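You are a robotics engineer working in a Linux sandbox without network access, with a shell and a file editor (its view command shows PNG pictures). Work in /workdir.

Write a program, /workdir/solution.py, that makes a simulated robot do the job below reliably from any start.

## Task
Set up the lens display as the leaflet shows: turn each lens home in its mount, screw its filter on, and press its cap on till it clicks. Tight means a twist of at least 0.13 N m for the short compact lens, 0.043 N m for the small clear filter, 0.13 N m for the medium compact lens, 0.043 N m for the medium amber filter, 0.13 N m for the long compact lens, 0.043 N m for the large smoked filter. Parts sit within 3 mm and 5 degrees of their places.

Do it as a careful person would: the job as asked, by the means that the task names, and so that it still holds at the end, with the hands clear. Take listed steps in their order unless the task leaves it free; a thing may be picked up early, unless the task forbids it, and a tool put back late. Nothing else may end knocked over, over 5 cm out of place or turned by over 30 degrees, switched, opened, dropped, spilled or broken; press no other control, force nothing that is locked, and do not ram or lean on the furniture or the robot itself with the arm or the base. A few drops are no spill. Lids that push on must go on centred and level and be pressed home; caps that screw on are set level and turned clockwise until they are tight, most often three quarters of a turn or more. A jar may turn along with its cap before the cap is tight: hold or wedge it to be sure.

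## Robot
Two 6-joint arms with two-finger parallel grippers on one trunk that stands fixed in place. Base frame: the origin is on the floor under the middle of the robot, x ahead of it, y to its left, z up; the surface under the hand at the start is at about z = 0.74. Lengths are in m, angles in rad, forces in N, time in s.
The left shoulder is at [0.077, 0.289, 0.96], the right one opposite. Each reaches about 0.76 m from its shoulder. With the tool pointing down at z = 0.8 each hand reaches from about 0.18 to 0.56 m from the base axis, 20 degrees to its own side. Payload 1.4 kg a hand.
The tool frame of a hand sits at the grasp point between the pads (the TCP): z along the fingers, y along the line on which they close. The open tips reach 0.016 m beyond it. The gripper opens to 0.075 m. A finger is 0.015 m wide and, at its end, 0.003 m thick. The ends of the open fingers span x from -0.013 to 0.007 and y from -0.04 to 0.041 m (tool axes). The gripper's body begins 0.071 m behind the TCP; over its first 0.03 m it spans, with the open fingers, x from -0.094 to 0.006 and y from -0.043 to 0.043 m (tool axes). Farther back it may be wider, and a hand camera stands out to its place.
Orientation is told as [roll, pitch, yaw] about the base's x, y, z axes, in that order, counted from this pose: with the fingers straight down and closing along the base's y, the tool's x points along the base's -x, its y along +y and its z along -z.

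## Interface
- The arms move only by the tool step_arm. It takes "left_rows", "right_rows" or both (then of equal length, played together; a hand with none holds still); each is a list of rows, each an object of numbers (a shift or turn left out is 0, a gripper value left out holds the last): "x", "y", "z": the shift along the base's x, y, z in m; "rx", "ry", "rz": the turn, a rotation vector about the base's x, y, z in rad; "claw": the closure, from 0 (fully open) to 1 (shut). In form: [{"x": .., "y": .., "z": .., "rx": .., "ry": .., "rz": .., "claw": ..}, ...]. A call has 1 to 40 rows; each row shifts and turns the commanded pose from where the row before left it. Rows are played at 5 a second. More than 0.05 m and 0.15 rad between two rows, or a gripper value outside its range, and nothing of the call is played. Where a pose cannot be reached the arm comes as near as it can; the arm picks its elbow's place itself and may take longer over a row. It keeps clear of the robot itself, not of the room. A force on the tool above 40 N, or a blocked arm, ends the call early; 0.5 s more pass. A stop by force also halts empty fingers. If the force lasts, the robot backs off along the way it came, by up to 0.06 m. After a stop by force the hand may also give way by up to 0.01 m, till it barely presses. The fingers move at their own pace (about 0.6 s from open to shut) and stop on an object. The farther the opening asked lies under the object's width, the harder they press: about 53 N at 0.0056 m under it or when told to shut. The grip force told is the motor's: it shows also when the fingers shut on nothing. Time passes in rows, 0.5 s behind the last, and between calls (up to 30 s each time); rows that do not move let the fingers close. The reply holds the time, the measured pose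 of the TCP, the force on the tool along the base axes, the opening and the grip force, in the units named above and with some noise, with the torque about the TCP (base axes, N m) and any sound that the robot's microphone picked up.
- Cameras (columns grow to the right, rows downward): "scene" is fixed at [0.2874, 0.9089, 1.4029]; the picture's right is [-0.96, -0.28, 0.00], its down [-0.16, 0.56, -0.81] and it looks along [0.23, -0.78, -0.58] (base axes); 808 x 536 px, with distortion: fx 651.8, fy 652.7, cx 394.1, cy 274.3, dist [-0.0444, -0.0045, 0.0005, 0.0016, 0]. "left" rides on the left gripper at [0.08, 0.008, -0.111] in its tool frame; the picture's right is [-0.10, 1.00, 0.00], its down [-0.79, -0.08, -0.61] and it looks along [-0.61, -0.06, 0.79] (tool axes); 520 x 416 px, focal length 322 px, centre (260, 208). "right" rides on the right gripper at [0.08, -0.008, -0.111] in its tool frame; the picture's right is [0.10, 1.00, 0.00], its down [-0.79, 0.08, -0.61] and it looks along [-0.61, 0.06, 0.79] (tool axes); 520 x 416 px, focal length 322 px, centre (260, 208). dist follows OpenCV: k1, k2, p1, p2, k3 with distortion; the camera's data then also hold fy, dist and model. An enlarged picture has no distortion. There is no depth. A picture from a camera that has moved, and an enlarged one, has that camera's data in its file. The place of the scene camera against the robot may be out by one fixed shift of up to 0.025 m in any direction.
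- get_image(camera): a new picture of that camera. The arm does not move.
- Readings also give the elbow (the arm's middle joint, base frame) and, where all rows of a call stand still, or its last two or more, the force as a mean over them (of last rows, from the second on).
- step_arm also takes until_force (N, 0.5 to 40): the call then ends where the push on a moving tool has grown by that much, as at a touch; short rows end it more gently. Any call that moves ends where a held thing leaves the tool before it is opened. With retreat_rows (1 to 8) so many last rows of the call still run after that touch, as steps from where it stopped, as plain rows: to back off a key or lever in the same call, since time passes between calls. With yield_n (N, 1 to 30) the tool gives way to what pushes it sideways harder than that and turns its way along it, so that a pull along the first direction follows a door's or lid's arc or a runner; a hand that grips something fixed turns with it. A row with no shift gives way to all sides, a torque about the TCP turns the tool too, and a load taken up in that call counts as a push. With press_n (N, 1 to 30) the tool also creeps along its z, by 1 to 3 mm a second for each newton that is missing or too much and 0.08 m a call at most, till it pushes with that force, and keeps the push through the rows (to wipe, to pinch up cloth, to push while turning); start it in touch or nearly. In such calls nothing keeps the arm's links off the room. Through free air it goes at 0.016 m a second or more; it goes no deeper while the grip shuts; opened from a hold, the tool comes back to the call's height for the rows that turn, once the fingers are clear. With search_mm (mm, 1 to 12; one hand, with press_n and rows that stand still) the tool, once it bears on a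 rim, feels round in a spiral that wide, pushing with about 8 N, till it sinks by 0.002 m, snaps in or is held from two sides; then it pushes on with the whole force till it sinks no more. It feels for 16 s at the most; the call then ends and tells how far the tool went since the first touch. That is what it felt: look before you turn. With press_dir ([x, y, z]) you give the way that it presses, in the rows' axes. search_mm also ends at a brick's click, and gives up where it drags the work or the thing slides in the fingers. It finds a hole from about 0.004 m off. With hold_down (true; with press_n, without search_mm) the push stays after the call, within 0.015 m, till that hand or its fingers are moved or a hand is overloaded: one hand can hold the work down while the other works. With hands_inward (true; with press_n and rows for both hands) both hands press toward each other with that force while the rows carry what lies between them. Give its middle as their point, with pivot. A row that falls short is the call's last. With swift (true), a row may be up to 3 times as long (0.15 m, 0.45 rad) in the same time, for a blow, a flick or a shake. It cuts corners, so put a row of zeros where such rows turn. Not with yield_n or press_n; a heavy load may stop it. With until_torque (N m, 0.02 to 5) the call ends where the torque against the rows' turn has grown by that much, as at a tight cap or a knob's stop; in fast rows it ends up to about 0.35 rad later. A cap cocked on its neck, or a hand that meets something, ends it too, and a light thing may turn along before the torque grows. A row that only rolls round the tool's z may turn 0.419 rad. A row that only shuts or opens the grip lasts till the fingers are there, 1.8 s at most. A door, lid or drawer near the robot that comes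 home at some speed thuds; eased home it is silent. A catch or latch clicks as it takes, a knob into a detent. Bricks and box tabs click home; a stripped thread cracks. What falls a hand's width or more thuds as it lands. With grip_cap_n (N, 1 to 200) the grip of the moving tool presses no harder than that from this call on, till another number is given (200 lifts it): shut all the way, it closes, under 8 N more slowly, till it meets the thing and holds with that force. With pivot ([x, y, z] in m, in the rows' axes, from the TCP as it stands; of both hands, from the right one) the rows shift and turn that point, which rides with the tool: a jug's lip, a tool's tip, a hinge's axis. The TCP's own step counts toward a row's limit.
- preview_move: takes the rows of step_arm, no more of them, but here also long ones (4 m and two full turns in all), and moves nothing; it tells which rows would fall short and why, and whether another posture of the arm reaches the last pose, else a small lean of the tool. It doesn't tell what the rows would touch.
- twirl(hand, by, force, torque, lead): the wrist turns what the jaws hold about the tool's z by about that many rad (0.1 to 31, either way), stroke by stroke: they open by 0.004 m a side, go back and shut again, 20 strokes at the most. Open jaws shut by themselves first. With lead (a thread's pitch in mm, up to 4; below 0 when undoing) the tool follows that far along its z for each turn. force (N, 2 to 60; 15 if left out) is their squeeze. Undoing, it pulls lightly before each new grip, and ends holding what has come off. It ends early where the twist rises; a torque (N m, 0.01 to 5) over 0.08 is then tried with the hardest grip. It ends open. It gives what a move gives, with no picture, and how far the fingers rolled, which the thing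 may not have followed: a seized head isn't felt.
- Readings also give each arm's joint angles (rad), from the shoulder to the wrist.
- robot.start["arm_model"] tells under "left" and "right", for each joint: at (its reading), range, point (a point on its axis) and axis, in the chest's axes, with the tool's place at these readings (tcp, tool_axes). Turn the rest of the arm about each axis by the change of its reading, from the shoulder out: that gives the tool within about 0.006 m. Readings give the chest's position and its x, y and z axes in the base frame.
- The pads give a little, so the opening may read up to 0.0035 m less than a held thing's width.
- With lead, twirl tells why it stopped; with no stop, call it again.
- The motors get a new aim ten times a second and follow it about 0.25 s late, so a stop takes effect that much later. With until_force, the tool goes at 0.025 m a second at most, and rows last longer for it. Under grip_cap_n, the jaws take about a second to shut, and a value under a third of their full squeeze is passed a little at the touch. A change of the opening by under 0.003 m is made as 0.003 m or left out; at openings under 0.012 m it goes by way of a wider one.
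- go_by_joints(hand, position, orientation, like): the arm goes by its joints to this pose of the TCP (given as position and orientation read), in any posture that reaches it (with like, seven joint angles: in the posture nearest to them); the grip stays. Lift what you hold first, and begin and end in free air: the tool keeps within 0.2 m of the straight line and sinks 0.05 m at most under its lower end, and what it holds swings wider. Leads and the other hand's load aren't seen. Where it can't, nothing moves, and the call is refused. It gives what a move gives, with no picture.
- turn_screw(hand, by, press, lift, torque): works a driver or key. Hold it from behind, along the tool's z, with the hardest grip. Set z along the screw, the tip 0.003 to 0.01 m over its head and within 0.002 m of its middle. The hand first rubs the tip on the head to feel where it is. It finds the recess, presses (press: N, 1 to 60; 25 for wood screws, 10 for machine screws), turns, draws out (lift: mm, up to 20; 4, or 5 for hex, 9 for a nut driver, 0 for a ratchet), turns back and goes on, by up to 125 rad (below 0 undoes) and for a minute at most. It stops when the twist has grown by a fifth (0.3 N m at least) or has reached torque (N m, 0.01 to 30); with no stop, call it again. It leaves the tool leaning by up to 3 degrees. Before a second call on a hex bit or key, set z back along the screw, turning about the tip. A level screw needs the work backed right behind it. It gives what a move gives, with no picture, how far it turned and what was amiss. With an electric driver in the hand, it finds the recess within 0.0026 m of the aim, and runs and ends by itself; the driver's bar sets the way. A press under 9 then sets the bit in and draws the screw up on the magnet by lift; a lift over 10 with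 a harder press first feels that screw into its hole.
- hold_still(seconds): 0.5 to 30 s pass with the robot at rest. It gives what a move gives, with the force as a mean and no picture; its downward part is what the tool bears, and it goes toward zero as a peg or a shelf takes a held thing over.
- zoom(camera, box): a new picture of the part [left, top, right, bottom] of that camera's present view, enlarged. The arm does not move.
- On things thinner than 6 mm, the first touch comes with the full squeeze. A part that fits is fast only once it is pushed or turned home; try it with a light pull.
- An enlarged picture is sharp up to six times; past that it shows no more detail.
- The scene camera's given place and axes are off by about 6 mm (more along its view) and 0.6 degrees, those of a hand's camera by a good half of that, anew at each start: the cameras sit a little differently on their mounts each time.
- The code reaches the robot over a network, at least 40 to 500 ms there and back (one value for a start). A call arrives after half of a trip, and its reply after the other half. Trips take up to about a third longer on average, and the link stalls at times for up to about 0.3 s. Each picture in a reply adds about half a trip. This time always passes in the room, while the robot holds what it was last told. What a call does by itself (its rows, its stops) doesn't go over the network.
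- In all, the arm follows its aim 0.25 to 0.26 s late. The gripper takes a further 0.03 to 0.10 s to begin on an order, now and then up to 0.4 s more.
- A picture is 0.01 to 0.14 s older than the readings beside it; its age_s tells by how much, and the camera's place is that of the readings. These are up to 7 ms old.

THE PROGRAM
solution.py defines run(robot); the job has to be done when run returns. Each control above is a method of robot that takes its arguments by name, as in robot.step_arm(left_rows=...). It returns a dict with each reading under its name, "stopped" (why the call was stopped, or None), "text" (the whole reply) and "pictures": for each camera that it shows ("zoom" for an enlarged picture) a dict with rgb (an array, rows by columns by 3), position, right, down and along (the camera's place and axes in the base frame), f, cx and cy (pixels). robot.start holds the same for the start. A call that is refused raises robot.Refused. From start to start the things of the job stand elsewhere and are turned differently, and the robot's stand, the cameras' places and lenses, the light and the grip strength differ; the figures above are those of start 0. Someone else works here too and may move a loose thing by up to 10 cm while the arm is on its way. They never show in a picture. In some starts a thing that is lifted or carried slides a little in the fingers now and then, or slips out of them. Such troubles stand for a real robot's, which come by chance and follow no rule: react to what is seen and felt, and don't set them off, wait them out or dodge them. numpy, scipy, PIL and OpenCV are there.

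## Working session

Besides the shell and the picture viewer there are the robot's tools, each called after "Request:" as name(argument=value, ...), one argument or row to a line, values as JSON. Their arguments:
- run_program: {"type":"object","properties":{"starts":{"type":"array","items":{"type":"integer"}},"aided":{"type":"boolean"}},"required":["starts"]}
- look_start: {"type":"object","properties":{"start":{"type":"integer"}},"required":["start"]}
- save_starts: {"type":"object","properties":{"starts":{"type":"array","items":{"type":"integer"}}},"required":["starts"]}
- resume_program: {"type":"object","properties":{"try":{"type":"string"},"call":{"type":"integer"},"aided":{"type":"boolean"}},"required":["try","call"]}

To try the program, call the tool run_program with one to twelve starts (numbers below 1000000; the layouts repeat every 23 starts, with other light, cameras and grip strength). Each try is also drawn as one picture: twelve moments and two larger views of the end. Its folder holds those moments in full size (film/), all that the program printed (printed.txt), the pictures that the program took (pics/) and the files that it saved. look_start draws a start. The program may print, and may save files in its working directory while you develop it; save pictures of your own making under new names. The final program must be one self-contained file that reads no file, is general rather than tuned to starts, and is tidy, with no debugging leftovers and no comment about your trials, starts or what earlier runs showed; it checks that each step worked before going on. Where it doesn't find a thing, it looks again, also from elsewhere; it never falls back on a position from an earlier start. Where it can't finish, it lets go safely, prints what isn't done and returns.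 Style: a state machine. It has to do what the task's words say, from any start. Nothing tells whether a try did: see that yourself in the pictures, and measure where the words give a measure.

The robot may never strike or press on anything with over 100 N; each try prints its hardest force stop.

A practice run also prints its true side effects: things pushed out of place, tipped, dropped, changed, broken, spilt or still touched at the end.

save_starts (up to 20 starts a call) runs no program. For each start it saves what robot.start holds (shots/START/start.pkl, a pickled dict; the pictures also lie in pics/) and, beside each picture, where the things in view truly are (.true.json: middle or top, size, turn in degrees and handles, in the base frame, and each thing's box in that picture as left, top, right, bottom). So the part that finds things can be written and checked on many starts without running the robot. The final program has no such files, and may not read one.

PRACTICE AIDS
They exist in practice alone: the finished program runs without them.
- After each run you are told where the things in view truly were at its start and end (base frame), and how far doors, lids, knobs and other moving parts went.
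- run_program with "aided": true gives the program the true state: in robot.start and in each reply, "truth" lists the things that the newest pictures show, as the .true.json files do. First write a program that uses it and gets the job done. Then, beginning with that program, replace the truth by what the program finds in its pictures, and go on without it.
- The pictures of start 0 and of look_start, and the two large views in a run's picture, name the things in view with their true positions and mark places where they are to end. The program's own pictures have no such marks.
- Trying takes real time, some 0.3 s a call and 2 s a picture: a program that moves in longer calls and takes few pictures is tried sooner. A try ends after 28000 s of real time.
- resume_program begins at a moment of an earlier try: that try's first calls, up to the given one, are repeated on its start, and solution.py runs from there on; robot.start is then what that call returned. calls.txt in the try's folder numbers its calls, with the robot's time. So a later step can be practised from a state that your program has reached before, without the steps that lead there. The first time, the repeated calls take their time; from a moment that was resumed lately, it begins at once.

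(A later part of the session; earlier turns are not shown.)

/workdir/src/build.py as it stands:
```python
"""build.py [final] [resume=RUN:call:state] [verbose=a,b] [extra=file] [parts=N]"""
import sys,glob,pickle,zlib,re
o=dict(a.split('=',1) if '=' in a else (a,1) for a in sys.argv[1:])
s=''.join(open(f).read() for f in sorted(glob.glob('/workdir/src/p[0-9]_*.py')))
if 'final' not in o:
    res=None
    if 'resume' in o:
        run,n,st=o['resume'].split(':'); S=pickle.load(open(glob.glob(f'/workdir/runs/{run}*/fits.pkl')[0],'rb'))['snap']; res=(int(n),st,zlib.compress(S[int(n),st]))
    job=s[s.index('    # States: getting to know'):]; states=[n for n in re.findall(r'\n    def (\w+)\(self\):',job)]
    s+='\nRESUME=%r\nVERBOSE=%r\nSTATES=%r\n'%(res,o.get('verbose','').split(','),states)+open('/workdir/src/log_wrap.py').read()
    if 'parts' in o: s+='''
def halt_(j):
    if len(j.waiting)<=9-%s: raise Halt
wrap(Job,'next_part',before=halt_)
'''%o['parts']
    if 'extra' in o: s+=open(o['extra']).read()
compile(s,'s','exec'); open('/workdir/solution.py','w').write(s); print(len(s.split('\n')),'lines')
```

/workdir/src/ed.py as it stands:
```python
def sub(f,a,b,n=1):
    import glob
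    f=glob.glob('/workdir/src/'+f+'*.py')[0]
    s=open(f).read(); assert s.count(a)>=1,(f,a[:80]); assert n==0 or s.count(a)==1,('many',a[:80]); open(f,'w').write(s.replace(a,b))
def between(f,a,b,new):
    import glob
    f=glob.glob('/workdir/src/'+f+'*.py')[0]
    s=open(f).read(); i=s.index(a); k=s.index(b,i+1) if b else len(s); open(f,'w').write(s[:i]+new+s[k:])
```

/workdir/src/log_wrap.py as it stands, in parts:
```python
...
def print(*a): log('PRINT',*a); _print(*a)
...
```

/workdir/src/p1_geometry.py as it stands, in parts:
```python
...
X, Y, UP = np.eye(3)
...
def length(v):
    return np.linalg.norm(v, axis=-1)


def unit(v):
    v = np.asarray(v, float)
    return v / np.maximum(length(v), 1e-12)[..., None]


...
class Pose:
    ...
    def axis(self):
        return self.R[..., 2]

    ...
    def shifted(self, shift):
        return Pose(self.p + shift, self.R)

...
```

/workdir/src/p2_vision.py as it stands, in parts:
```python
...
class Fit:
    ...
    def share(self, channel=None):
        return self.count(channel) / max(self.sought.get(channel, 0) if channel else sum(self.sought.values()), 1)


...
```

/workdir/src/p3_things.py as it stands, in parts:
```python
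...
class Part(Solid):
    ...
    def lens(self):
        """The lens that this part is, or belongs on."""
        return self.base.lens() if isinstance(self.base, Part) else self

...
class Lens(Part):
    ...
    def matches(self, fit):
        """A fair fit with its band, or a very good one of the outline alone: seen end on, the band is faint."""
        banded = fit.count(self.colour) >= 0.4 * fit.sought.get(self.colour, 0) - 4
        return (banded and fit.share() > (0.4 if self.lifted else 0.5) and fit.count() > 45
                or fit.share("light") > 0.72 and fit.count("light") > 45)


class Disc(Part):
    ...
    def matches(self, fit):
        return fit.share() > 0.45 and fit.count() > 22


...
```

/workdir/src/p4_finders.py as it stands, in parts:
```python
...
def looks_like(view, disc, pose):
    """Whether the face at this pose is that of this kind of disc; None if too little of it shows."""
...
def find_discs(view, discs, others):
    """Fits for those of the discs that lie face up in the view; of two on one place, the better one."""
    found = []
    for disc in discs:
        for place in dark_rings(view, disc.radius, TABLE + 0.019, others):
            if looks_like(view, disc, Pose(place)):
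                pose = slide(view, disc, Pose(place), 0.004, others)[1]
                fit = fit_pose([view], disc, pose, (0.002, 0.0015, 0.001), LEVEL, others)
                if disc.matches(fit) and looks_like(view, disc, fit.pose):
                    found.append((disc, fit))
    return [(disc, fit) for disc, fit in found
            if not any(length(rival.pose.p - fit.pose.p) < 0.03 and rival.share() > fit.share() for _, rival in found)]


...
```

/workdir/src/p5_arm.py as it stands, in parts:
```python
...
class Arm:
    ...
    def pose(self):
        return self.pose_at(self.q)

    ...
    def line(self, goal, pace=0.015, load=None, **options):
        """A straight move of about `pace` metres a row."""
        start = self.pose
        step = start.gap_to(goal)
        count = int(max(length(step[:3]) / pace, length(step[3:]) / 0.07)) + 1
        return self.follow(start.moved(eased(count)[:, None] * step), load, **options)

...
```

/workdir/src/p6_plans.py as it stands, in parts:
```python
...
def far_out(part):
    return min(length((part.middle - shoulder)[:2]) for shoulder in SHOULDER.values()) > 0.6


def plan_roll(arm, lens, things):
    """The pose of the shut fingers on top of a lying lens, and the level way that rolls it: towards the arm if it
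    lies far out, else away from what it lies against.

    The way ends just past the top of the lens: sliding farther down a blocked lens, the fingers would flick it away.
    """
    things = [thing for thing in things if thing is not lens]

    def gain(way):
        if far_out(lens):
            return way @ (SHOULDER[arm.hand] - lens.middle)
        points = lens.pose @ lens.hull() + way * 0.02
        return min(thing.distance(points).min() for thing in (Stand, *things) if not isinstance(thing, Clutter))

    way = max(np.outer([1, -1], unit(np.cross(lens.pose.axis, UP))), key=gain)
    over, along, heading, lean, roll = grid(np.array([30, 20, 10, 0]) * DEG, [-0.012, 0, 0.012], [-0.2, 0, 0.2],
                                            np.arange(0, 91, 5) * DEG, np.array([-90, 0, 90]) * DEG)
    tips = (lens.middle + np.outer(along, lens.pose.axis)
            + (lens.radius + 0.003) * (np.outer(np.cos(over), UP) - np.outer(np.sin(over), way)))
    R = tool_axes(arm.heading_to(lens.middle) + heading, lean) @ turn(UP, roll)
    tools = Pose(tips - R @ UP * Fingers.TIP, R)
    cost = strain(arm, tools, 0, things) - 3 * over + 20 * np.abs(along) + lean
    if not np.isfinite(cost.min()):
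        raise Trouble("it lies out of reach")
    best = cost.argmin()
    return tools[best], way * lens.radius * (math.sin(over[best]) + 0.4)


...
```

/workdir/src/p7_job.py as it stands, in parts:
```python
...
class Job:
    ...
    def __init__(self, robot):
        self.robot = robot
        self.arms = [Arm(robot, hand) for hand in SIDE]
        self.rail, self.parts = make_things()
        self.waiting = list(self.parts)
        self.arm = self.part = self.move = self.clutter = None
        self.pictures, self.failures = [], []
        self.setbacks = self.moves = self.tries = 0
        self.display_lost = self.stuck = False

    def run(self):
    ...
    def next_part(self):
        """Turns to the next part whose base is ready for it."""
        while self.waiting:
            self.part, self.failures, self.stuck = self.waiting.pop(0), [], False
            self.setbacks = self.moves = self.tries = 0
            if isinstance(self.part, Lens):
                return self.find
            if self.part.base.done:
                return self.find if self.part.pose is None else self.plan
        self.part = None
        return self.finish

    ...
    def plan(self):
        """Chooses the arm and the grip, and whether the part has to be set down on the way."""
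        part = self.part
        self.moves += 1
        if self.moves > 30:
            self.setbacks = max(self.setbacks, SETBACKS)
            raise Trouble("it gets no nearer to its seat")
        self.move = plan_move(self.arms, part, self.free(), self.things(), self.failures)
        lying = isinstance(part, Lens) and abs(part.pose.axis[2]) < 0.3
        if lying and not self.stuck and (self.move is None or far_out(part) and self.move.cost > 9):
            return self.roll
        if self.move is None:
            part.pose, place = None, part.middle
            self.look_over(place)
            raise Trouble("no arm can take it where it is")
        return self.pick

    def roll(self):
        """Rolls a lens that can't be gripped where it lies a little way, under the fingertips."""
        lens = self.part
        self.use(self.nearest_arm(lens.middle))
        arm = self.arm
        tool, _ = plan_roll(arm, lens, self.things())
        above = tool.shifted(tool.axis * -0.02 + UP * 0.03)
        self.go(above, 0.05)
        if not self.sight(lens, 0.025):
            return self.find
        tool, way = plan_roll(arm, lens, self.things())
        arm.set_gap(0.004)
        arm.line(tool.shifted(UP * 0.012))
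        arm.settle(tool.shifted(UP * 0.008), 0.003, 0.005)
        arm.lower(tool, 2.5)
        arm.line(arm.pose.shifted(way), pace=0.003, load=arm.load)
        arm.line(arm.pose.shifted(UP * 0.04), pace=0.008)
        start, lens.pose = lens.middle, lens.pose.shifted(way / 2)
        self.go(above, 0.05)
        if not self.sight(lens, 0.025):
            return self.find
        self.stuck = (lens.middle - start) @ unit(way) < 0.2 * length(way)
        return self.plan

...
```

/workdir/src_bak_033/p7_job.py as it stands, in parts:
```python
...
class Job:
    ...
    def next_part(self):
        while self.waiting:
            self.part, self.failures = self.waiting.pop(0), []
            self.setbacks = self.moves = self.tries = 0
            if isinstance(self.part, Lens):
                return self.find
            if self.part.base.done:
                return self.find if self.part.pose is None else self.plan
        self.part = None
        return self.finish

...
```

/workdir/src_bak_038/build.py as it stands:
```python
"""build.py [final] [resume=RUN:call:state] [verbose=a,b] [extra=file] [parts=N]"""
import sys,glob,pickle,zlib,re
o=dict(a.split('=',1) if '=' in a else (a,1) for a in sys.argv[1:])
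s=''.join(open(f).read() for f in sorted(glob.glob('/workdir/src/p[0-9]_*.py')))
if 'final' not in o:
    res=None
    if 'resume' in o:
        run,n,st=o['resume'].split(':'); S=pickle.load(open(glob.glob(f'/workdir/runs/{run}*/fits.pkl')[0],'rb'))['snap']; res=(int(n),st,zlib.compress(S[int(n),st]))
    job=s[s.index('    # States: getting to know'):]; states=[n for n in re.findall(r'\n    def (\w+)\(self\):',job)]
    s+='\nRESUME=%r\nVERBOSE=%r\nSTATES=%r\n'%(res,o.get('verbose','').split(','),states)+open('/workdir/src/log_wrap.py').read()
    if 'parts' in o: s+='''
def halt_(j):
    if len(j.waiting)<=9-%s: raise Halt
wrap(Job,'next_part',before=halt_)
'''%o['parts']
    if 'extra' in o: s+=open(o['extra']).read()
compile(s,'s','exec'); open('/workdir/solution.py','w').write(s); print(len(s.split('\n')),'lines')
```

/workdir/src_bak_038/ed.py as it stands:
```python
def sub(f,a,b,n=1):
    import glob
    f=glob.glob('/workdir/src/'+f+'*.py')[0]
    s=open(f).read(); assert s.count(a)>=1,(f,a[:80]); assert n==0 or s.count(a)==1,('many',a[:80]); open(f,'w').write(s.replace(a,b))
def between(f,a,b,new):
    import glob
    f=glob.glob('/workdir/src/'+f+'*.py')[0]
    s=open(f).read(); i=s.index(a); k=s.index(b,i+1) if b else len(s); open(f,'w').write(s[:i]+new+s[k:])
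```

```bash
cd /workdir/src; sed -n 205,240p ../runs/041_start136/log.txt | cut -c1-150; cat log_wrap.py | sed -n 1,73p | cut -c1-220
```

```text
 369  509.0         rows 2 F [-1.9, 0.0, 1.3] T [-0.01, 0.0, 0.0] gap 0.0056 z 0.8191
 370  509.9         rows 2 F [0.0, -0.1, 1.9] T [-0.02, -0.01, 0.02] gap 0.0056 z 0.8180
 370  509.9     lower [0.5 0.6 5.4] rot 0.1 calls 3 
 371  512.3         rows 9 F [2.0, 0.3, 2.8] T [-0.01, -0.04, -0.03] gap 0.0056 z 0.8198
 372  514.0         rows 6 F [0.2, 0.8, -0.2] T [-0.02, -0.03, -0.01] gap 0.0059 z 0.8526
 373  515.5         rows 2 F [-1.6, 1.0, 0.5] T [0.0, -0.01, 0.02] gap 0.0499 z 0.8499
 376  517.4     match#36 long lens  OK 0.89 157 d [0.7 2.1 0.8] tilt 0.1
 376  517.4 == plan long lens left [764.7 494.9 771.0] true [774.0 479.0 769.0] tilt 90 yaw -137.0
 376  517.4 == roll long lens left [764.7 494.9 771.0] true [774.0 479.0 769.0] tilt 90 yaw -137.0
 377  518.9         rows 3 F [0.7, 0.8, -0.7] T [-0.03, 0.01, 0.03] gap 0.0499 z 0.8462
 380  520.7     match#37 long lens  OK 0.92 175 d [13.6 7.7 1.6] tilt 0.3
 381  525.0         rows 1 F [1.0, 0.1, -1.2] T [0.01, 0.0, -0.01] gap 0.0037 z 0.8461
 382  526.2         rows 3 F [-2.3, -1.3, 1.2] T [-0.02, -0.01, -0.01] gap 0.0037 z 0.8308
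 383  527.3         rows 2 F [-2.9, -1.4, 0.9] T [0.0, -0.04, 0.06] gap 0.0037 z 0.8253
 384  528.0         rows 1 F [-1.3, -1.1, 0.2] T [-0.03, -0.03, -0.02] gap 0.0037 z 0.8261
 384  528.0     settle [0.4 0.3 7.7] -> [0.1 0.9 3.0] rot 0.2 calls 2
 385  529.4         rows 4 F [-2.4, -0.2, 0.0] T [0.01, 0.0, 0.02] gap 0.0037 z 0.8190
 386  530.4         rows 2 F [-2.0, -1.7, 1.0] T [-0.01, 0.03, 0.0] gap 0.0037 z 0.8196
 387  531.5         rows 2 F [-0.5, -0.8, 2.5] T [-0.05, -0.02, 0.02] gap 0.0037 z 0.8171
 388  532.4         rows 2 F [-2.3, -0.4, 3.2] T [-0.01, 0.03, -0.02] gap 0.0037 z 0.8168
 388  532.4     lower [0.2 0.6 1.7] rot 0.2 calls 4 
 389  534.8         rows 9 F [2.3, 0.0, 2.3] T [0.02, -0.02, 0.01] gap 0.0034 z 0.8191
 390  536.6         rows 6 F [0.7, -0.2, -1.6] T [0.03, -0.05, 0.01] gap 0.0037 z 0.8531
 391  537.7         rows 3 F [2.8, 0.9, -0.6] T [-0.02, -0.05, 0.04] gap 0.0496 z 0.8470
 394  539.6     match#38 long lens  FAIL 0.45 81 d [7.4 22.3 7.4] tilt 3.5
 394  539.6 == find long lens left [768.7 493.5 772.6] true [794.0 499.0 769.0] tilt 90 yaw 43.0
 398  546.6     search#39 long lens [787.9 513.0 770.1][-0.69  0.72  0.01] true [794.0 499.0 769.0] tilt 90 yaw 43.0
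 398  546.6 == plan long lens left [787.9 513.0 770.1] true [794.0 499.0 769.0] tilt 90 yaw 43.0
 398  546.6 == roll long lens left [787.9 513.0 770.1] true [794.0 499.0 769.0] tilt 90 yaw 43.0
 399  552.6         rows 24 F [-3.2, -0.9, 1.4] T [-0.01, 0.01, 0.0] gap 0.0496 z 0.8508
 402  555.4     rest calls 2 [0.3 0.0 0.4]
 403  555.4     match#40 long lens  OK 0.86 156 d [-2.2 1.7 1.1] tilt 0.1
 404  559.1         rows 1 F [-0.5, -0.9, 0.2] T [-0.01, 0.0, -0.04] gap 0.0053 z 0.8540
 405  560.2         rows 3 F [-2.5, -0.1, 1.0] T [0.01, -0.03, 0.0] gap 0.0053 z 0.8311
 406  561.2         rows 2 F [-2.1, -0.5, 0.8] T [0.04, -0.04, 0.0] gap 0.0053 z 0.8204
 407  562.0         rows 1 F [2.1, -0.7, 0.3] T [0.03, 0.02, 0.05] gap 0.0053 z 0.8209


# ======== development logging (not part of the final program) ========
import pickle, time, traceback, zlib
NAMES={'short lens':'short compact lens','medium lens':'medium compact lens','long lens':'long compact lens','clear filter':'small clear filter','amber filter':'medium amber filter','smoked filter':'large smoked filter',
TRACE=[]; LOGF=[]; FITS=[]; TRUTH={}; CUR={'n':0,'clock':0,'job':None}; SNAP={}
def acos_(x): return math.acos(max(-1,min(1,x)))
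def mm(v): return '['+' '.join('%.1f'%(x*1000) for x in np.ravel(v))+']'
def log(*a): LOGF.append('%4d %6.1f '%(CUR['n'],CUR['clock'])+' '.join(str(x) for x in a))
class Spy:
    def __init__(s,robot): s._r=robot; s.start=robot.start; s.Refused=robot.Refused
    def __getattr__(s,name):
        f=getattr(s._r,name)
        def call(**k):
            r=f(**k); CUR['n']+=1; CUR['clock']=r.get('clock',CUR['clock'])
            for t in r.get('truth') or []: TRUTH[t['name']]=t
            tx=r.get('text',''); j=CUR['job']
            if j and j.part and j.arm:
                a=j.arm; pic=list(r.get('pictures',{}).values()) if name in('zoom','get_image') else []; t=TRUTH.get(NAMES[j.part.name])
                TRACE.append(dict(n=CUR['n'],call=name,clock=r.get('clock'),hand=a.hand,part=j.part.name,pos=r.get(a.hand+'_position'),ori=r.get(a.hand+'_orientation'),cam=[(p['position'],p['right'],p['down'],p['along'],
            if name=='step_arm':
                h='left' if 'left_rows' in k else 'right'
                snd=[l for l in tx.split('\n') if any(w in l.lower() for w in ('sound','click','thud','crack','heard'))]
                if r['stopped'] or snd: log('      !',r['stopped'],snd)
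                if CUR.get('verbose'): log('        rows',len(k[h+'_rows']),'F',r[h+'_ft_force'],'T',r[h+'_wrist_torque'],'gap',r[h+'_finger_gap'],'z %.4f'%r[h+'_position'][2])
            return r
        return call
def wrap(cls,name,after=None,before=None):
    f=getattr(cls,name)
    def g(self,*a,**k):
        n=CUR['n']; b=before(self,*a,**k) if before else None
        r=f(self,*a,**k)
        if after: after(self,r,CUR['n']-n,b,*a,**k)
        return r
    g.__name__=name; setattr(cls,name,g)
def tr(p):
    t=TRUTH.get(NAMES[p.name]); return '' if not t else 'true %s tilt %s yaw %s'%(mm(t['centre']),t['tilt'],t['yaw'])
def snap(j):
    r=[a.robot for a in j.arms]; pics=j.pictures; j.robot=None; j.pictures=[]
    for a in j.arms: a.robot=None; a.reply={k:v for k,v in a.reply.items() if k!='pictures'}; a.first_picture=dict(a.first_picture,rgb=np.zeros((416,520,0),np.uint8))
    c=j.clutter; room=c and c.room
    if c: c.room=np.float16(room)
    b=pickle.dumps(plain(j,{}))
    if c: c.room=room
    j.robot=r[0]; j.pictures=pics
    for a in j.arms: a.robot=r[0]
    return b
def plain(o,memo):
    if id(o) in memo: return memo[id(o)]
    if isinstance(o,(Job,Arm,Part,Rail,Pose,Move,View,Clutter)):
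        d={'__cls':type(o).__name__}; memo[id(o)]=d
        for k,v in o.__dict__.items():
            if not callable(v): d[k]=plain(v,memo)
        return d
    if isinstance(o,list): return [plain(x,memo) for x in o]
    if isinstance(o,tuple): return tuple(plain(x,memo) for x in o)
    return o
def unplain(o,memo):
    if id(o) in memo: return memo[id(o)]
    if isinstance(o,dict) and '__cls' in o:
        x=object.__new__(globals()[o['__cls']]); memo[id(o)]=x
        for k,v in o.items():
            if k!='__cls': setattr(x,k,unplain(v,memo))
        return x
    if isinstance(o,list): return [unplain(x,memo) for x in o]
    if isinstance(o,tuple): return tuple(unplain(x,memo) for x in o)
    return o
def enter(name):
    def before(j):
        p=j.part; log('==',name,p.name if p else '',j.arm.hand if j.arm else '',(mm(p.middle) if p.pose is not None else 'nowhere')+' '+tr(p) if p else '')
        CUR['verbose']=name in VERBOSE
        if name not in ('survey','calibrate'): SNAP[CUR['n'],name]=snap(j)
    return before
```

```bash
cd /workdir/src; python sm.py 41 - lens; sed -n 14,110p ../runs/041_start115/log.txt | grep -v "settle\|rows \|search#\|sync\|rest calls" | cut -c1-160
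```

```text
115 short lens 80-393 fPfPI<LEFT><LEFT>!fPI<LEFT><LEFT>!?fP<LEFT><LEFT>!fP<LEFT><LEFT>!fPDPA 85 [75, 10]
115 medium lens 393-469 fPIT 85 [75, 10]
115 long lens 469-723 fRRRRR!fRPDPI<LEFT><LEFT>!fPIT 80 [70, 10]
116 short lens 80-208 fPDPfPIT 80 [70, 10]
116 medium lens 208-510 fRRPDPDPI<LEFT><LEFT>!fPDPIT 80 [70, 10]
116 long lens 510-612 fPDPIT 80 [70, 10]
120 short lens 80-160 fPIT 80 [70, 10]
120 medium lens 160-232 fPIT 90 [80, 10]
120 long lens 232-420 fRPDPDPI<LEFT><LEFT>!fPDPIT 80 [70, 10]
130 short lens 81-152 fPIT 80 [70, 10]
130 medium lens 152-233 fPIT 80 [70, 10]
130 long lens 233-412 fRPDPDPIT 80 [70, 10]
133 short lens 80-149 fPIT 85 [75, 10]
133 medium lens 149-216 fPIT 80 [70, 10]
133 long lens 216-535 fR!fRRRRRRRPPDPDPIT 85 [75, 10]
136 short lens 80-147 fPIT 95 [75, 20]
136 medium lens 147-218 fPIT 80 [70, 10]
136 long lens 218-767 fR!fRR!fR!fR!fRRfRRR!fRR!fRR!fRRPDPIwIT 85 [75, 10]
  80  125.4 == next_part  left 
  80  125.4 == find short lens left [516.8 236.2 751.1] true [513.0 229.0 760.0] tilt 0 yaw 151.0
  84  151.1 == plan short lens left [517.3 235.7 757.2] true [513.0 229.0 760.0] tilt 0 yaw 151.0
  84  151.1    move left lean 4 cost 0.0 seat spots 76
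  84  151.1 == pick short lens left [517.3 235.7 757.2] true [513.0 229.0 760.0] tilt 0 yaw 151.0
  88  156.3     match#1 short lens  FAIL 0.00 0 d [0.0 0.0 0.0] tilt 0.0
  88  156.3 == find short lens left [517.3 235.7 757.2] true [448.0 248.0 760.0] tilt 0 yaw 149.0
  96  167.0 == plan short lens left [450.7 254.6 757.0] true [448.0 248.0 760.0] tilt 0 yaw 149.0
  96  167.0    move left lean 0 cost 0.0 seat spots 74
  96  167.0 == pick short lens left [450.7 254.6 757.0] true [448.0 248.0 760.0] tilt 0 yaw 149.0
 100  173.2     match#4 short lens  OK 0.95 114 d [-0.9 -0.1 0.6] tilt 1.5
 106  180.8     match#5 short lens  OK 0.93 103 d [-0.5 -0.6 1.3] tilt 0.6
 109  185.4     grip [49.1] 30.8 moved [-0.1 0.0 -0.0]
 110  187.7 == insert short lens left [449.3 253.6 758.9] true [445.0 248.0 805.0] tilt 1 yaw 149.0
 111  190.7       ! stopped in row 9 (left hand): the held thing left the tool; the commanded pose is now the measured one []
 111  190.7 PRINT short lens: the left arm was stopped on its way (stopped in row 9 (left hand): the held thing left the tool; the commanded pose is now the mea
 111  190.7 == recover short lens left [446.1 253.3 804.2] true [427.0 201.0 760.0] tilt 0 yaw 138.0
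 114  195.0 == find short lens left [405.0 159.4 814.7] true [427.0 201.0 760.0] tilt 0 yaw 138.0
 118  198.9 == plan short lens left [431.4 204.6 757.2] true [427.0 201.0 760.0] tilt 0 yaw 138.0
 118  198.9    move left lean 0 cost 0.0 seat spots 73
 118  198.9 == pick short lens left [431.4 204.6 757.2] true [427.0 201.0 760.0] tilt 0 yaw 138.0
 122  204.3     match#7 short lens  OK 0.93 111 d [-1.7 1.9 1.0] tilt 1.0
 128  211.8     match#8 short lens  OK 0.92 101 d [-0.8 -0.4 0.8] tilt 0.4
 130  215.4     grip [49.3] 31.5 moved [0.3 0.5 0.1]
 131  217.7 == insert short lens left [428.8 206.2 759.0] true [426.0 201.0 804.0] tilt 1 yaw 138.0
 132  221.0       ! stopped in row 12 (left hand): the held thing left the tool; the commanded pose is now the measured one []
 132  221.0 PRINT short lens: the left arm was stopped on its way (stopped in row 12 (left hand): the held thing left the tool; the commanded pose is now the me
 132  221.0 == recover short lens left [427.3 206.3 803.9] true [332.0 202.0 767.0] tilt 82 yaw -65.0
 135  225.2 == inspect short lens left [328.6 65.1 824.6] true [240.0 626.0 765.0] tilt 90 yaw -78.0
 139  230.2     match#9 short lens  FAIL 0.30 65 d [0.4 -1.8 -0.3] tilt 0.3
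 139  230.2     sits False
 141  232.4     match#10 short lens  FAIL 0.28 47 d [-1.6 -1.4 -0.4] tilt 4.4
 141  232.4 == find short lens left [291.2 83.4 778.0] true [240.0 627.0 765.0] tilt 90 yaw -78.0
 169  270.7 == plan short lens left [231.8 639.1 766.4] true [240.0 627.0 765.0] tilt 90 yaw -78.0
 169  270.7    move left lean -90 cost 6.1 [385.9 565.9 765.0][-0.7 -0.7 -0. ] spots 75
 169  270.7 == pick short lens left [231.8 639.1 766.4] true [240.0 627.0 765.0] tilt 90 yaw -78.0
 173  284.9     match#18 short lens  OK 0.82 133 d [1.7 -1.6 2.0] tilt 0.5
 178  290.9     match#19 short lens  OK 0.86 143 d [-1.5 0.4 0.2] tilt 0.4
 181  295.4     grip [49.3] 31.2 moved [-0.6 0.6 0.0]
 182  297.7 == carry short lens left [232.0 638.0 768.4] true [238.0 626.0 811.0] tilt 90 yaw -79.0
 183  301.3       ! stopped in row 14 (left hand): the held thing left the tool; the commanded pose is now the measured one []
 183  301.3 PRINT short lens: the left arm was stopped on its way (stopped in row 14 (left hand): the held thing left the tool; the commanded pose is now the me
 183  301.3 == recover short lens left [231.5 636.3 815.2] true [439.0 620.0 765.0] tilt 90 yaw -70.0
 186  305.6 == find short lens left [385.6 587.7 818.1] true [441.0 615.0 765.0] tilt 90 yaw -70.0
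 190  309.6 == plan short lens left [439.5 627.3 765.9] true [441.0 615.0 765.0] tilt 90 yaw -70.0
 190  309.6    move left lean 100 cost 7.3 [374.1 565.9 765.0][ 0.7 -0.7  0. ] spots 66
 190  309.6 == pick short lens left [439.5 627.3 765.9] true [441.0 615.0 765.0] tilt 90 yaw -70.0
 195  323.0     match#21 short lens  OK 0.70 110 d [-3.9 -0.1 1.5] tilt 2.0
 200  329.1     match#22 short lens  OK 0.69 110 d [1.9 -2.6 -0.5] tilt 1.2
 203  334.0     grip [49.3] 30.9 moved [-0.0 -0.0 -0.1]
 204  336.3 == carry short lens left [437.5 624.4 767.3] true [438.0 614.0 807.0] tilt 91 yaw -72.0
 205  341.4       ! stopped in row 16 (left hand): the held thing left the tool; the commanded pose is now the measured one []
 205  341.4 PRINT short lens: the left arm was stopped on its way (stopped in row 16 (left hand): the held thing left the tool; the commanded pose is now the me
 205  341.4 == recover short lens left [434.9 624.2 810.1] true [413.0 612.0 765.0] tilt 90 yaw -99.0
 208  345.7 == find short lens left [397.8 610.5 814.8] true [413.0 612.0 765.0] tilt 90 yaw -99.0
 212  351.7 == plan short lens left [410.4 625.1 764.9] true [413.0 612.0 765.0] tilt 90 yaw -99.0
 212  351.7    move left lean 80 cost 6.9 [425.9 554.1 765.0][-0.7  0.7  0. ] spots 65
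 212  351.7 == pick short lens left [410.4 625.1 764.9] true [413.0 612.0 765.0] tilt 90 yaw -99.0
 216  365.3     match#24 short lens  OK 0.59 93 d [-0.0 -2.1 2.0] tilt 2.2
 221  371.4     match#25 short lens  OK 0.60 91 d [-2.0 0.8 0.7] tilt 0.6
 224  376.3     grip [49.1] 31.0 moved [-1.1 -0.6 -1.2]
 225  378.6 == carry short lens left [408.3 623.7 768.3] true [412.0 610.0 807.0] tilt 91 yaw -100.0
 230  395.0     match#26 short lens held OK 0.63 59 d [0.5 -0.7 -1.8] tilt 0.9
 230  395.0     bite [-31.1] lean 81
 230  395.0 == set_down short lens left [439.7 540.2 809.5] true [442.0 532.0 806.0] tilt 92 yaw 43.0
 235  402.9     lower [0.0 0.1 -0.4] rot 0.2 calls 4 true [442.0 532.0 765.0] tilt 91 yaw 44.0
 238  406.9 == plan short lens left [440.0 540.2 767.6] true [435.0 525.0 765.0] tilt 90 yaw 45.0
 238  406.9    move left lean -40 cost 4.8 [320.0 460.0 780.0][0. 0. 1.] spots 66
 238  406.9 == pick short lens left [440.0 540.2 767.6] true [435.0 525.0 765.0] tilt 90 yaw 45.0
```

```bash
cd /workdir/runs; for r in 032 033 034 035 036 037 038 039 041; do echo -n "$r: "; for d in ${r}_start*; do [ -f $d/printed.txt ] && echo -n "${d#*start}:$(grep 'lens:' $d/printed.txt | grep -c 'left the tool\|not in the fingers')/$(grep -v 'lens:' $d/printed.txt | grep -v test| grep -c 'left the tool\|not in the fingers') "; done; echo; done
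```

```text
032: 0:0/0 1:0/0 14:0/0 18:1/0 5:0/0 6:0/0 8:0/0 9:0/0 
033: 11:1/0 12:0/0 13:0/0 14:0/0 15:0/0 17:1/0 19:1/0 2:0/0 21:0/0 3:0/0 4:0/0 7:0/0 
034: 12:0/0 15:1/1 23:0/0 24:0/0 28:0/0 29:0/0 31:1/0 32:0/0 33:0/0 39:0/0 41:0/0 43:1/0 
035: 46:3/0 47:3/0 48:3/0 49:3/0 50:5/0 53:3/0 54:3/0 56:3/0 59:3/0 60:3/0 63:3/0 66:3/0 
036: 53:0/0 
037: 60:0/0 
038: 100:0/0 101:0/0 102:0/0 103:0/0 104:3/0 105:2/0 106:1/0 107:0/0 108:0/0 109:0/0 110:0/0 111:0/0 
039: 105:2/0 107:0/0 111:0/0 
041: 115:6/1 116:1/1 120:1/0 130:0/0 133:0/0 136:0/1 
```

```bash
cd /workdir/src; cat > e60.py <<'E'
from ed import *
sub('p6','return tools[best], way * lens.radius * (math.sin(over[best]) + 0.4)','return tools[best], way * lens.radius * (math.sin(over[best]) + 0.7)')
sub('p6','The way ends just past the top of the lens: sliding farther down a blocked lens, the fingers would flick it away.',
 'The way ends short of the far flank of the lens, on which the fingers would flick a blocked lens away.')
sub('p7','''        lying = isinstance(part, Lens) and abs(part.pose.axis[2]) < 0.3
        if lying and not self.stuck and (self.move is None or far_out(part) and self.move.cost > 9):
            return self.roll
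''','''        if isinstance(part, Lens) and abs(part.pose.axis[2]) < 0.3:
            patience = 3 if self.move is None else 1 if far_out(part) and self.move.cost > 9 else 0
            if self.vain_rolls < patience:
                return self.roll
''')
sub('p7','''        arm.line(arm.pose.shifted(UP * 0.04), pace=0.008)
        start, lens.pose''','''        arm.line(arm.pose.shifted(UP * 0.04 + unit(way) * 0.01), pace=0.008)
        start, lens.pose''')
sub('p7','''        self.stuck = (lens.middle - start) @ unit(way) < 0.2 * length(way)
''','''        self.vain_rolls = 0 if (lens.middle - start) @ unit(way) > 0.2 * length(way) else self.vain_rolls + 1
''')
sub('p7','''        self.setbacks = self.moves = self.tries = 0
        self.display_lost = self.stuck = False
''','''        self.setbacks = self.moves = self.tries = self.vain_rolls = 0
        self.display_lost = False
''')
sub('p7','''            self.part, self.failures, self.stuck = self.waiting.pop(0), [], False
            self.setbacks = self.moves = self.tries = 0
''','''            self.part, self.failures = self.waiting.pop(0), []
            self.setbacks = self.moves = self.tries = self.vain_rolls = 0
''')
sub('p7','''        self.stuck = False
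        if arm.held''','''        self.vain_rolls = 0
        if arm.held''')
sub('p4','''                if disc.matches(fit) and looks_like(view, disc, fit.pose):''','''                if disc.matches(fit) and fit.share() > 0.6 and looks_like(view, disc, fit.pose):''')
E
python e60.py; grep -n stuck p[0-9]_*.py log_wrap.py; python build.py parts=3
```

```text
2288 lines
```

```bash
cd /workdir; python - <<'E'
import cv2,numpy as np,glob
fs=sorted(glob.glob('runs/041_start136/film/*.png')); print(cv2.imread(fs[0]).shape)
ims=[cv2.imread(fs[i]) for i in (0,4,8,9,11)]
h,w=ims[0].shape[:2]
out=np.hstack([cv2.resize(im[:int(h*.3),int(w*.33):int(w*.7)],None,fx=1.0*800/w,fy=1.0*800/w,interpolation=cv2.INTER_CUBIC) for im in ims])
cv2.imwrite('v/a.png',out); print(out.shape)
E
grep -rl "show cups" shots/*/pics/*.true.json | head -3; grep -h -o '"name": "[^"]*"' shots/*/pics/*.true.json | sort | uniq -c | sort -rn | head -40
```

```text
(400, 640, 3)
(150, 1480, 3)
    120 "name": "small pinch cap"
    120 "name": "small clear filter"
    120 "name": "short compact lens"
    120 "name": "medium compact lens"
    120 "name": "medium amber filter"
    120 "name": "lens display rail"
    120 "name": "large smoked filter"
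    120 "name": "large pinch cap"
    117 "name": "medium pinch cap"
    117 "name": "long compact lens"
    114 "name": "filter board"
     93 "name": "lens holder"
      3 "name": "leaflet"
```

View /workdir/v/a.png

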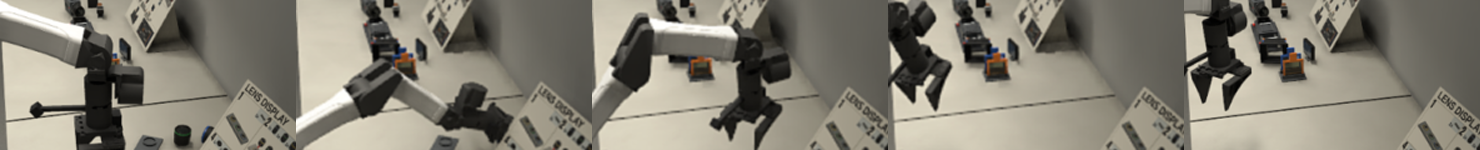

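Request:
run_program(
  starts=[136,23,133,107,21],
  aided=true,
)

```text
start 136: the program ran to its end; ended at 861 s after 495 calls; force stops 0; side effects: show cups was pushed out of place; picture: runs/042_start136/film.png
truly, at the start (base frame, m): lens display rail middle [0.384, 0.126, 0.752], turned 8.0 degrees; short compact lens middle [0.604, 0.163, 0.76], turned -155.0 degrees; small clear filter middle [0.464, -0.193, 0.759], turned -84.0 degrees; small pinch cap middle [0.481, -0.083, 0.759], turned -79.0 degrees; medium compact lens middle [0.682, 0.525, 0.767], turned 111.0 degrees; medium amber filter middle [0.371, -0.064, 0.759], turned -64.0 degrees; medium pinch cap middle [0.527, -0.148, 0.759], turned -65.0 degrees; long compact lens middle [0.785, 0.49, 0.769], turned -47.0 degrees; large smoked filter middle [0.417, -0.129, 0.759], turned -44.0 degrees; large pinch cap middle [0.434, -0.018, 0.759], turned -51.0 degrees; lens holder middle [0.535, 0.47, 0.747], turned -122.0 degrees; filter board middle [0.449, -0.106, 0.747], turned -54.0 degrees
truly, at the end (base frame, m): lens display rail middle [0.384, 0.126, 0.752], turned 8.0 degrees; short compact lens middle [0.292, 0.122, 0.778], turned 64.0 degrees; small clear filter middle [0.464, -0.193, 0.759], turned -84.0 degrees; small pinch cap middle [0.481, -0.083, 0.759], turned -79.0 degrees; medium compact lens middle [0.383, 0.135, 0.785], turned -49.0 degrees; medium amber filter middle [0.371, -0.064, 0.759], turned -64.0 degrees; medium pinch cap middle [0.527, -0.148, 0.759], turned -65.0 degrees; long compact lens middle [0.474, 0.148, 0.797], turned -135.0 degrees; large smoked filter middle [0.417, -0.129, 0.759], turned -44.0 degrees; large pinch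 cap middle [0.434, -0.018, 0.759], turned -51.0 degrees; lens holder middle [0.587, 0.329, 0.747], turned -108.0 degrees; filter board middle [0.449, -0.106, 0.747], turned -54.0 degrees; leaflet middle [0.782, 0.116, 0.873], turned -76.0 degrees
long lens: the hand was stopped short of its place
long lens: the hand does not get to its place

start 23: the program ran to its end; ended at 632 s after 429 calls; force stops 0; side effects: none; picture: runs/042_start23/film.png
truly, at the start (base frame, m): lens display rail middle [0.382, 0.076, 0.752], turned 2.0 degrees; short compact lens middle [0.513, 0.229, 0.76], turned 151.0 degrees; small clear filter middle [0.485, -0.248, 0.759], turned -85.0 degrees; small pinch cap middle [0.503, -0.138, 0.759], turned -80.0 degrees; medium compact lens middle [0.601, 0.127, 0.767], turned -83.0 degrees; medium amber filter middle [0.393, -0.117, 0.759], turned -65.0 degrees; medium pinch cap middle [0.549, -0.203, 0.759], turned -66.0 degrees; long compact lens middle [0.75, 0.514, 0.769], turned -56.0 degrees; large smoked filter middle [0.439, -0.182, 0.759], turned -45.0 degrees; large pinch cap middle [0.457, -0.072, 0.759], turned -52.0 degrees; filter board middle [0.471, -0.16, 0.747], turned -55.0 degrees
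truly, at the end (base frame, m): lens display rail middle [0.382, 0.076, 0.752], turned 2.0 degrees; short compact lens middle [0.289, 0.082, 0.778], turned 49.0 degrees; small clear filter middle [0.485, -0.248, 0.759], turned -85.0 degrees; small pinch cap middle [0.503, -0.138, 0.759], turned -80.0 degrees; medium compact lens middle [0.381, 0.085, 0.785], turned -165.0 degrees; medium amber filter middle [0.393, -0.117, 0.759], turned -65.0 degrees; medium pinch cap middle [0.549, -0.203, 0.759], turned -66.0 degrees; long compact lens middle [0.473, 0.089, 0.797], turned 38.0 degrees; large smoked filter middle [0.439, -0.182, 0.759], turned -45.0 degrees; large pinch cap middle [0.457, -0.072, 0.759], turned -52.0 degrees; filter board middle [0.471, -0.16, 0.747], turned -55.0 degrees; leaflet middle [0.816, 0.066, 0.873], turned -94.0 degrees; lens holder middle [0.535, 0.42, 0.747], turned -122.0 degrees

start 133: the program ran to its end; ended at 669 s after 452 calls; force stops 0; side effects: none; picture: runs/042_start133/film.png
truly, at the start (base frame, m): lens display rail middle [0.511, 0.025, 0.752], turned 4.0 degrees; short compact lens middle [0.653, 0.187, 0.76], turned 57.0 degrees; small clear filter middle [0.467, -0.32, 0.759], turned -97.0 degrees; small pinch cap middle [0.507, -0.215, 0.759], turned -92.0 degrees; medium compact lens middle [0.37, 0.203, 0.767], turned 53.0 degrees; medium amber filter middle [0.404, -0.172, 0.759], turned -77.0 degrees; medium pinch cap middle [0.539, -0.289, 0.759], turned -78.0 degrees; long compact lens middle [0.737, 0.265, 0.769], turned 91.0 degrees; large smoked filter middle [0.435, -0.246, 0.759], turned -57.0 degrees; large pinch cap middle [0.476, -0.142, 0.759], turned -64.0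 degrees; filter board middle [0.471, -0.231, 0.747], turned -67.0 degrees
truly, at the end (base frame, m): lens display rail middle [0.511, 0.025, 0.752], turned 4.0 degrees; short compact lens middle [0.418, 0.027, 0.778], turned -34.0 degrees; small clear filter middle [0.467, -0.32, 0.759], turned -97.0 degrees; small pinch cap middle [0.507, -0.215, 0.759], turned -92.0 degrees; medium compact lens middle [0.51, 0.034, 0.785], turned -18.0 degrees; medium amber filter middle [0.404, -0.172, 0.759], turned -77.0 degrees; medium pinch cap middle [0.539, -0.289, 0.759], turned -78.0 degrees; long compact lens middle [0.602, 0.041, 0.797], turned -11.0 degrees; large smoked filter middle [0.435, -0.246, 0.759], turned -57.0 degrees; large pinch cap middle [0.476, -0.142, 0.759], turned -64.0 degrees; leaflet middle [0.811, -0.039, 0.873], turned -90.0 degrees; filter board middle [0.471, -0.231, 0.747], turned -67.0 degrees; lens holder middle [0.535, 0.37, 0.747], turned -122.0 degrees

start 107: the program ran to its end; ended at 512 s after 370 calls; force stops 0; side effects: none; picture: runs/042_start107/film.png
truly, at the start (base frame, m): lens display rail middle [0.482, 0.132, 0.752], turned -63.0 degrees; short compact lens middle [0.69, 0.419, 0.76], turned 23.0 degrees; small clear filter middle [0.491, -0.263, 0.759], turned -107.0 degrees; small pinch cap middle [0.549, -0.167, 0.759], turned -102.0 degrees; medium compact lens middle [0.601, 0.347, 0.767], turned 95.0 degrees; medium amber filter middle [0.454, -0.108, 0.759], turned -87.0 degrees; medium pinch cap middle [0.567, -0.245, 0.759], turned -88.0 degrees; long compact lens middle [0.681, 0.513, 0.769], turned -92.0 degrees; large smoked filter middle [0.473, -0.185, 0.759],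 turned -67.0 degrees; large pinch cap middle [0.53, -0.09, 0.759], turned -74.0 degrees; lens holder middle [0.535, 0.42, 0.747], turned -122.0 degrees; filter board middle [0.511, -0.176, 0.747], turned -77.0 degrees
truly, at the end (base frame, m): lens display rail middle [0.482, 0.132, 0.752], turned -63.0 degrees; short compact lens middle [0.449, 0.219, 0.778], turned -102.0 degrees; small clear filter middle [0.491, -0.263, 0.759], turned -107.0 degrees; small pinch cap middle [0.549, -0.167, 0.759], turned -102.0 degrees; medium compact lens middle [0.49, 0.136, 0.785], turned 14.0 degrees; medium amber filter middle [0.454, -0.108, 0.759], turned -87.0 degrees; medium pinch cap middle [0.567, -0.245, 0.759], turned -88.0 degrees; long compact lens middle [0.532, 0.054, 0.797], turned 154.0 degrees; large smoked filter middle [0.473, -0.185, 0.759], turned -67.0 degrees; large pinch cap middle [0.53, -0.09, 0.759], turned -74.0 degrees; filter board middle [0.511, -0.176, 0.747], turned -77.0 degrees; leaflet middle [0.771, 0.056, 0.873], turned -83.0 degrees; lens holder middle [0.535, 0.42, 0.747], turned -122.0 degrees

start 21: the program ran to its end; ended at 971 s after 622 calls; force stops 1, the hardest at 40 N; side effects: none; picture: runs/042_start21/film.png
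truly, at the start (base frame, m): lens display rail middle [0.384, 0.126, 0.752], turned 8.0 degrees; short compact lens middle [0.604, 0.162, 0.76], turned -155.0 degrees; small clear filter middle [0.464, -0.194, 0.759], turned -84.0 degrees; small pinch cap middle [0.481, -0.083, 0.759], turned -79.0 degrees; medium compact lens middle [0.683, 0.525, 0.767], turned 111.0 degrees; medium amber filter middle [0.37, -0.064, 0.759], turned -64.0 degrees; medium pinch cap middle [0.527, -0.148, 0.759], turned -65.0 degrees; long compact lens middle [0.785, 0.489, 0.769], turned -47.0 degrees; large smoked filter middle [0.417, -0.129, 0.759], turned -44.0 degrees; large pinch cap middle [0.434, -0.018, 0.759], turned -51.0 degrees; filter board middle [0.449, -0.106, 0.747], turned -54.0 degrees; lens holder middle [0.535, 0.47, 0.747], turned -122.0 degrees
truly, at the end (base frame, m): lens display rail middle [0.384, 0.126, 0.752], turned 8.0 degrees; short compact lens middle [0.292, 0.122, 0.778], turned 87.0 degrees; small pinch cap middle [0.481, -0.083, 0.759], turned -79.0 degrees; medium compact lens middle [0.383, 0.135, 0.785], turned -48.0 degrees; medium amber filter middle [0.37, -0.064, 0.759], turned -64.0 degrees; medium pinch cap middle [0.527, -0.148, 0.759], turned -65.0 degrees; long compact lens middle [0.474, 0.148, 0.797], turned -91.0 degrees; large smoked filter middle [0.417, -0.129, 0.759], turned -44.0 degrees; large pinch cap middle [0.434, -0.018, 0.759], turned -51.0 degrees; filter board middle [0.449, -0.106, 0.747], turned -54.0 degrees; leaflet middle [0.777, 0.135, 0.873], turned -77.0 degrees; lens holder middle [0.557, 0.493, 0.747], turned -132.0 degrees
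short lens: the left arm was stopped on its way (stopped in row 10 (left hand): the held thing left the tool; the commanded pose is now the measured one)
long lens: the hand was stopped short of its place
long lens: the hand was stopped short of its place
long lens: the left arm was stopped on its way (stopped in row 4 (left hand): the held thing left the tool; the commanded pose is now the measured one)
long lens: the hand does not get to its place
```

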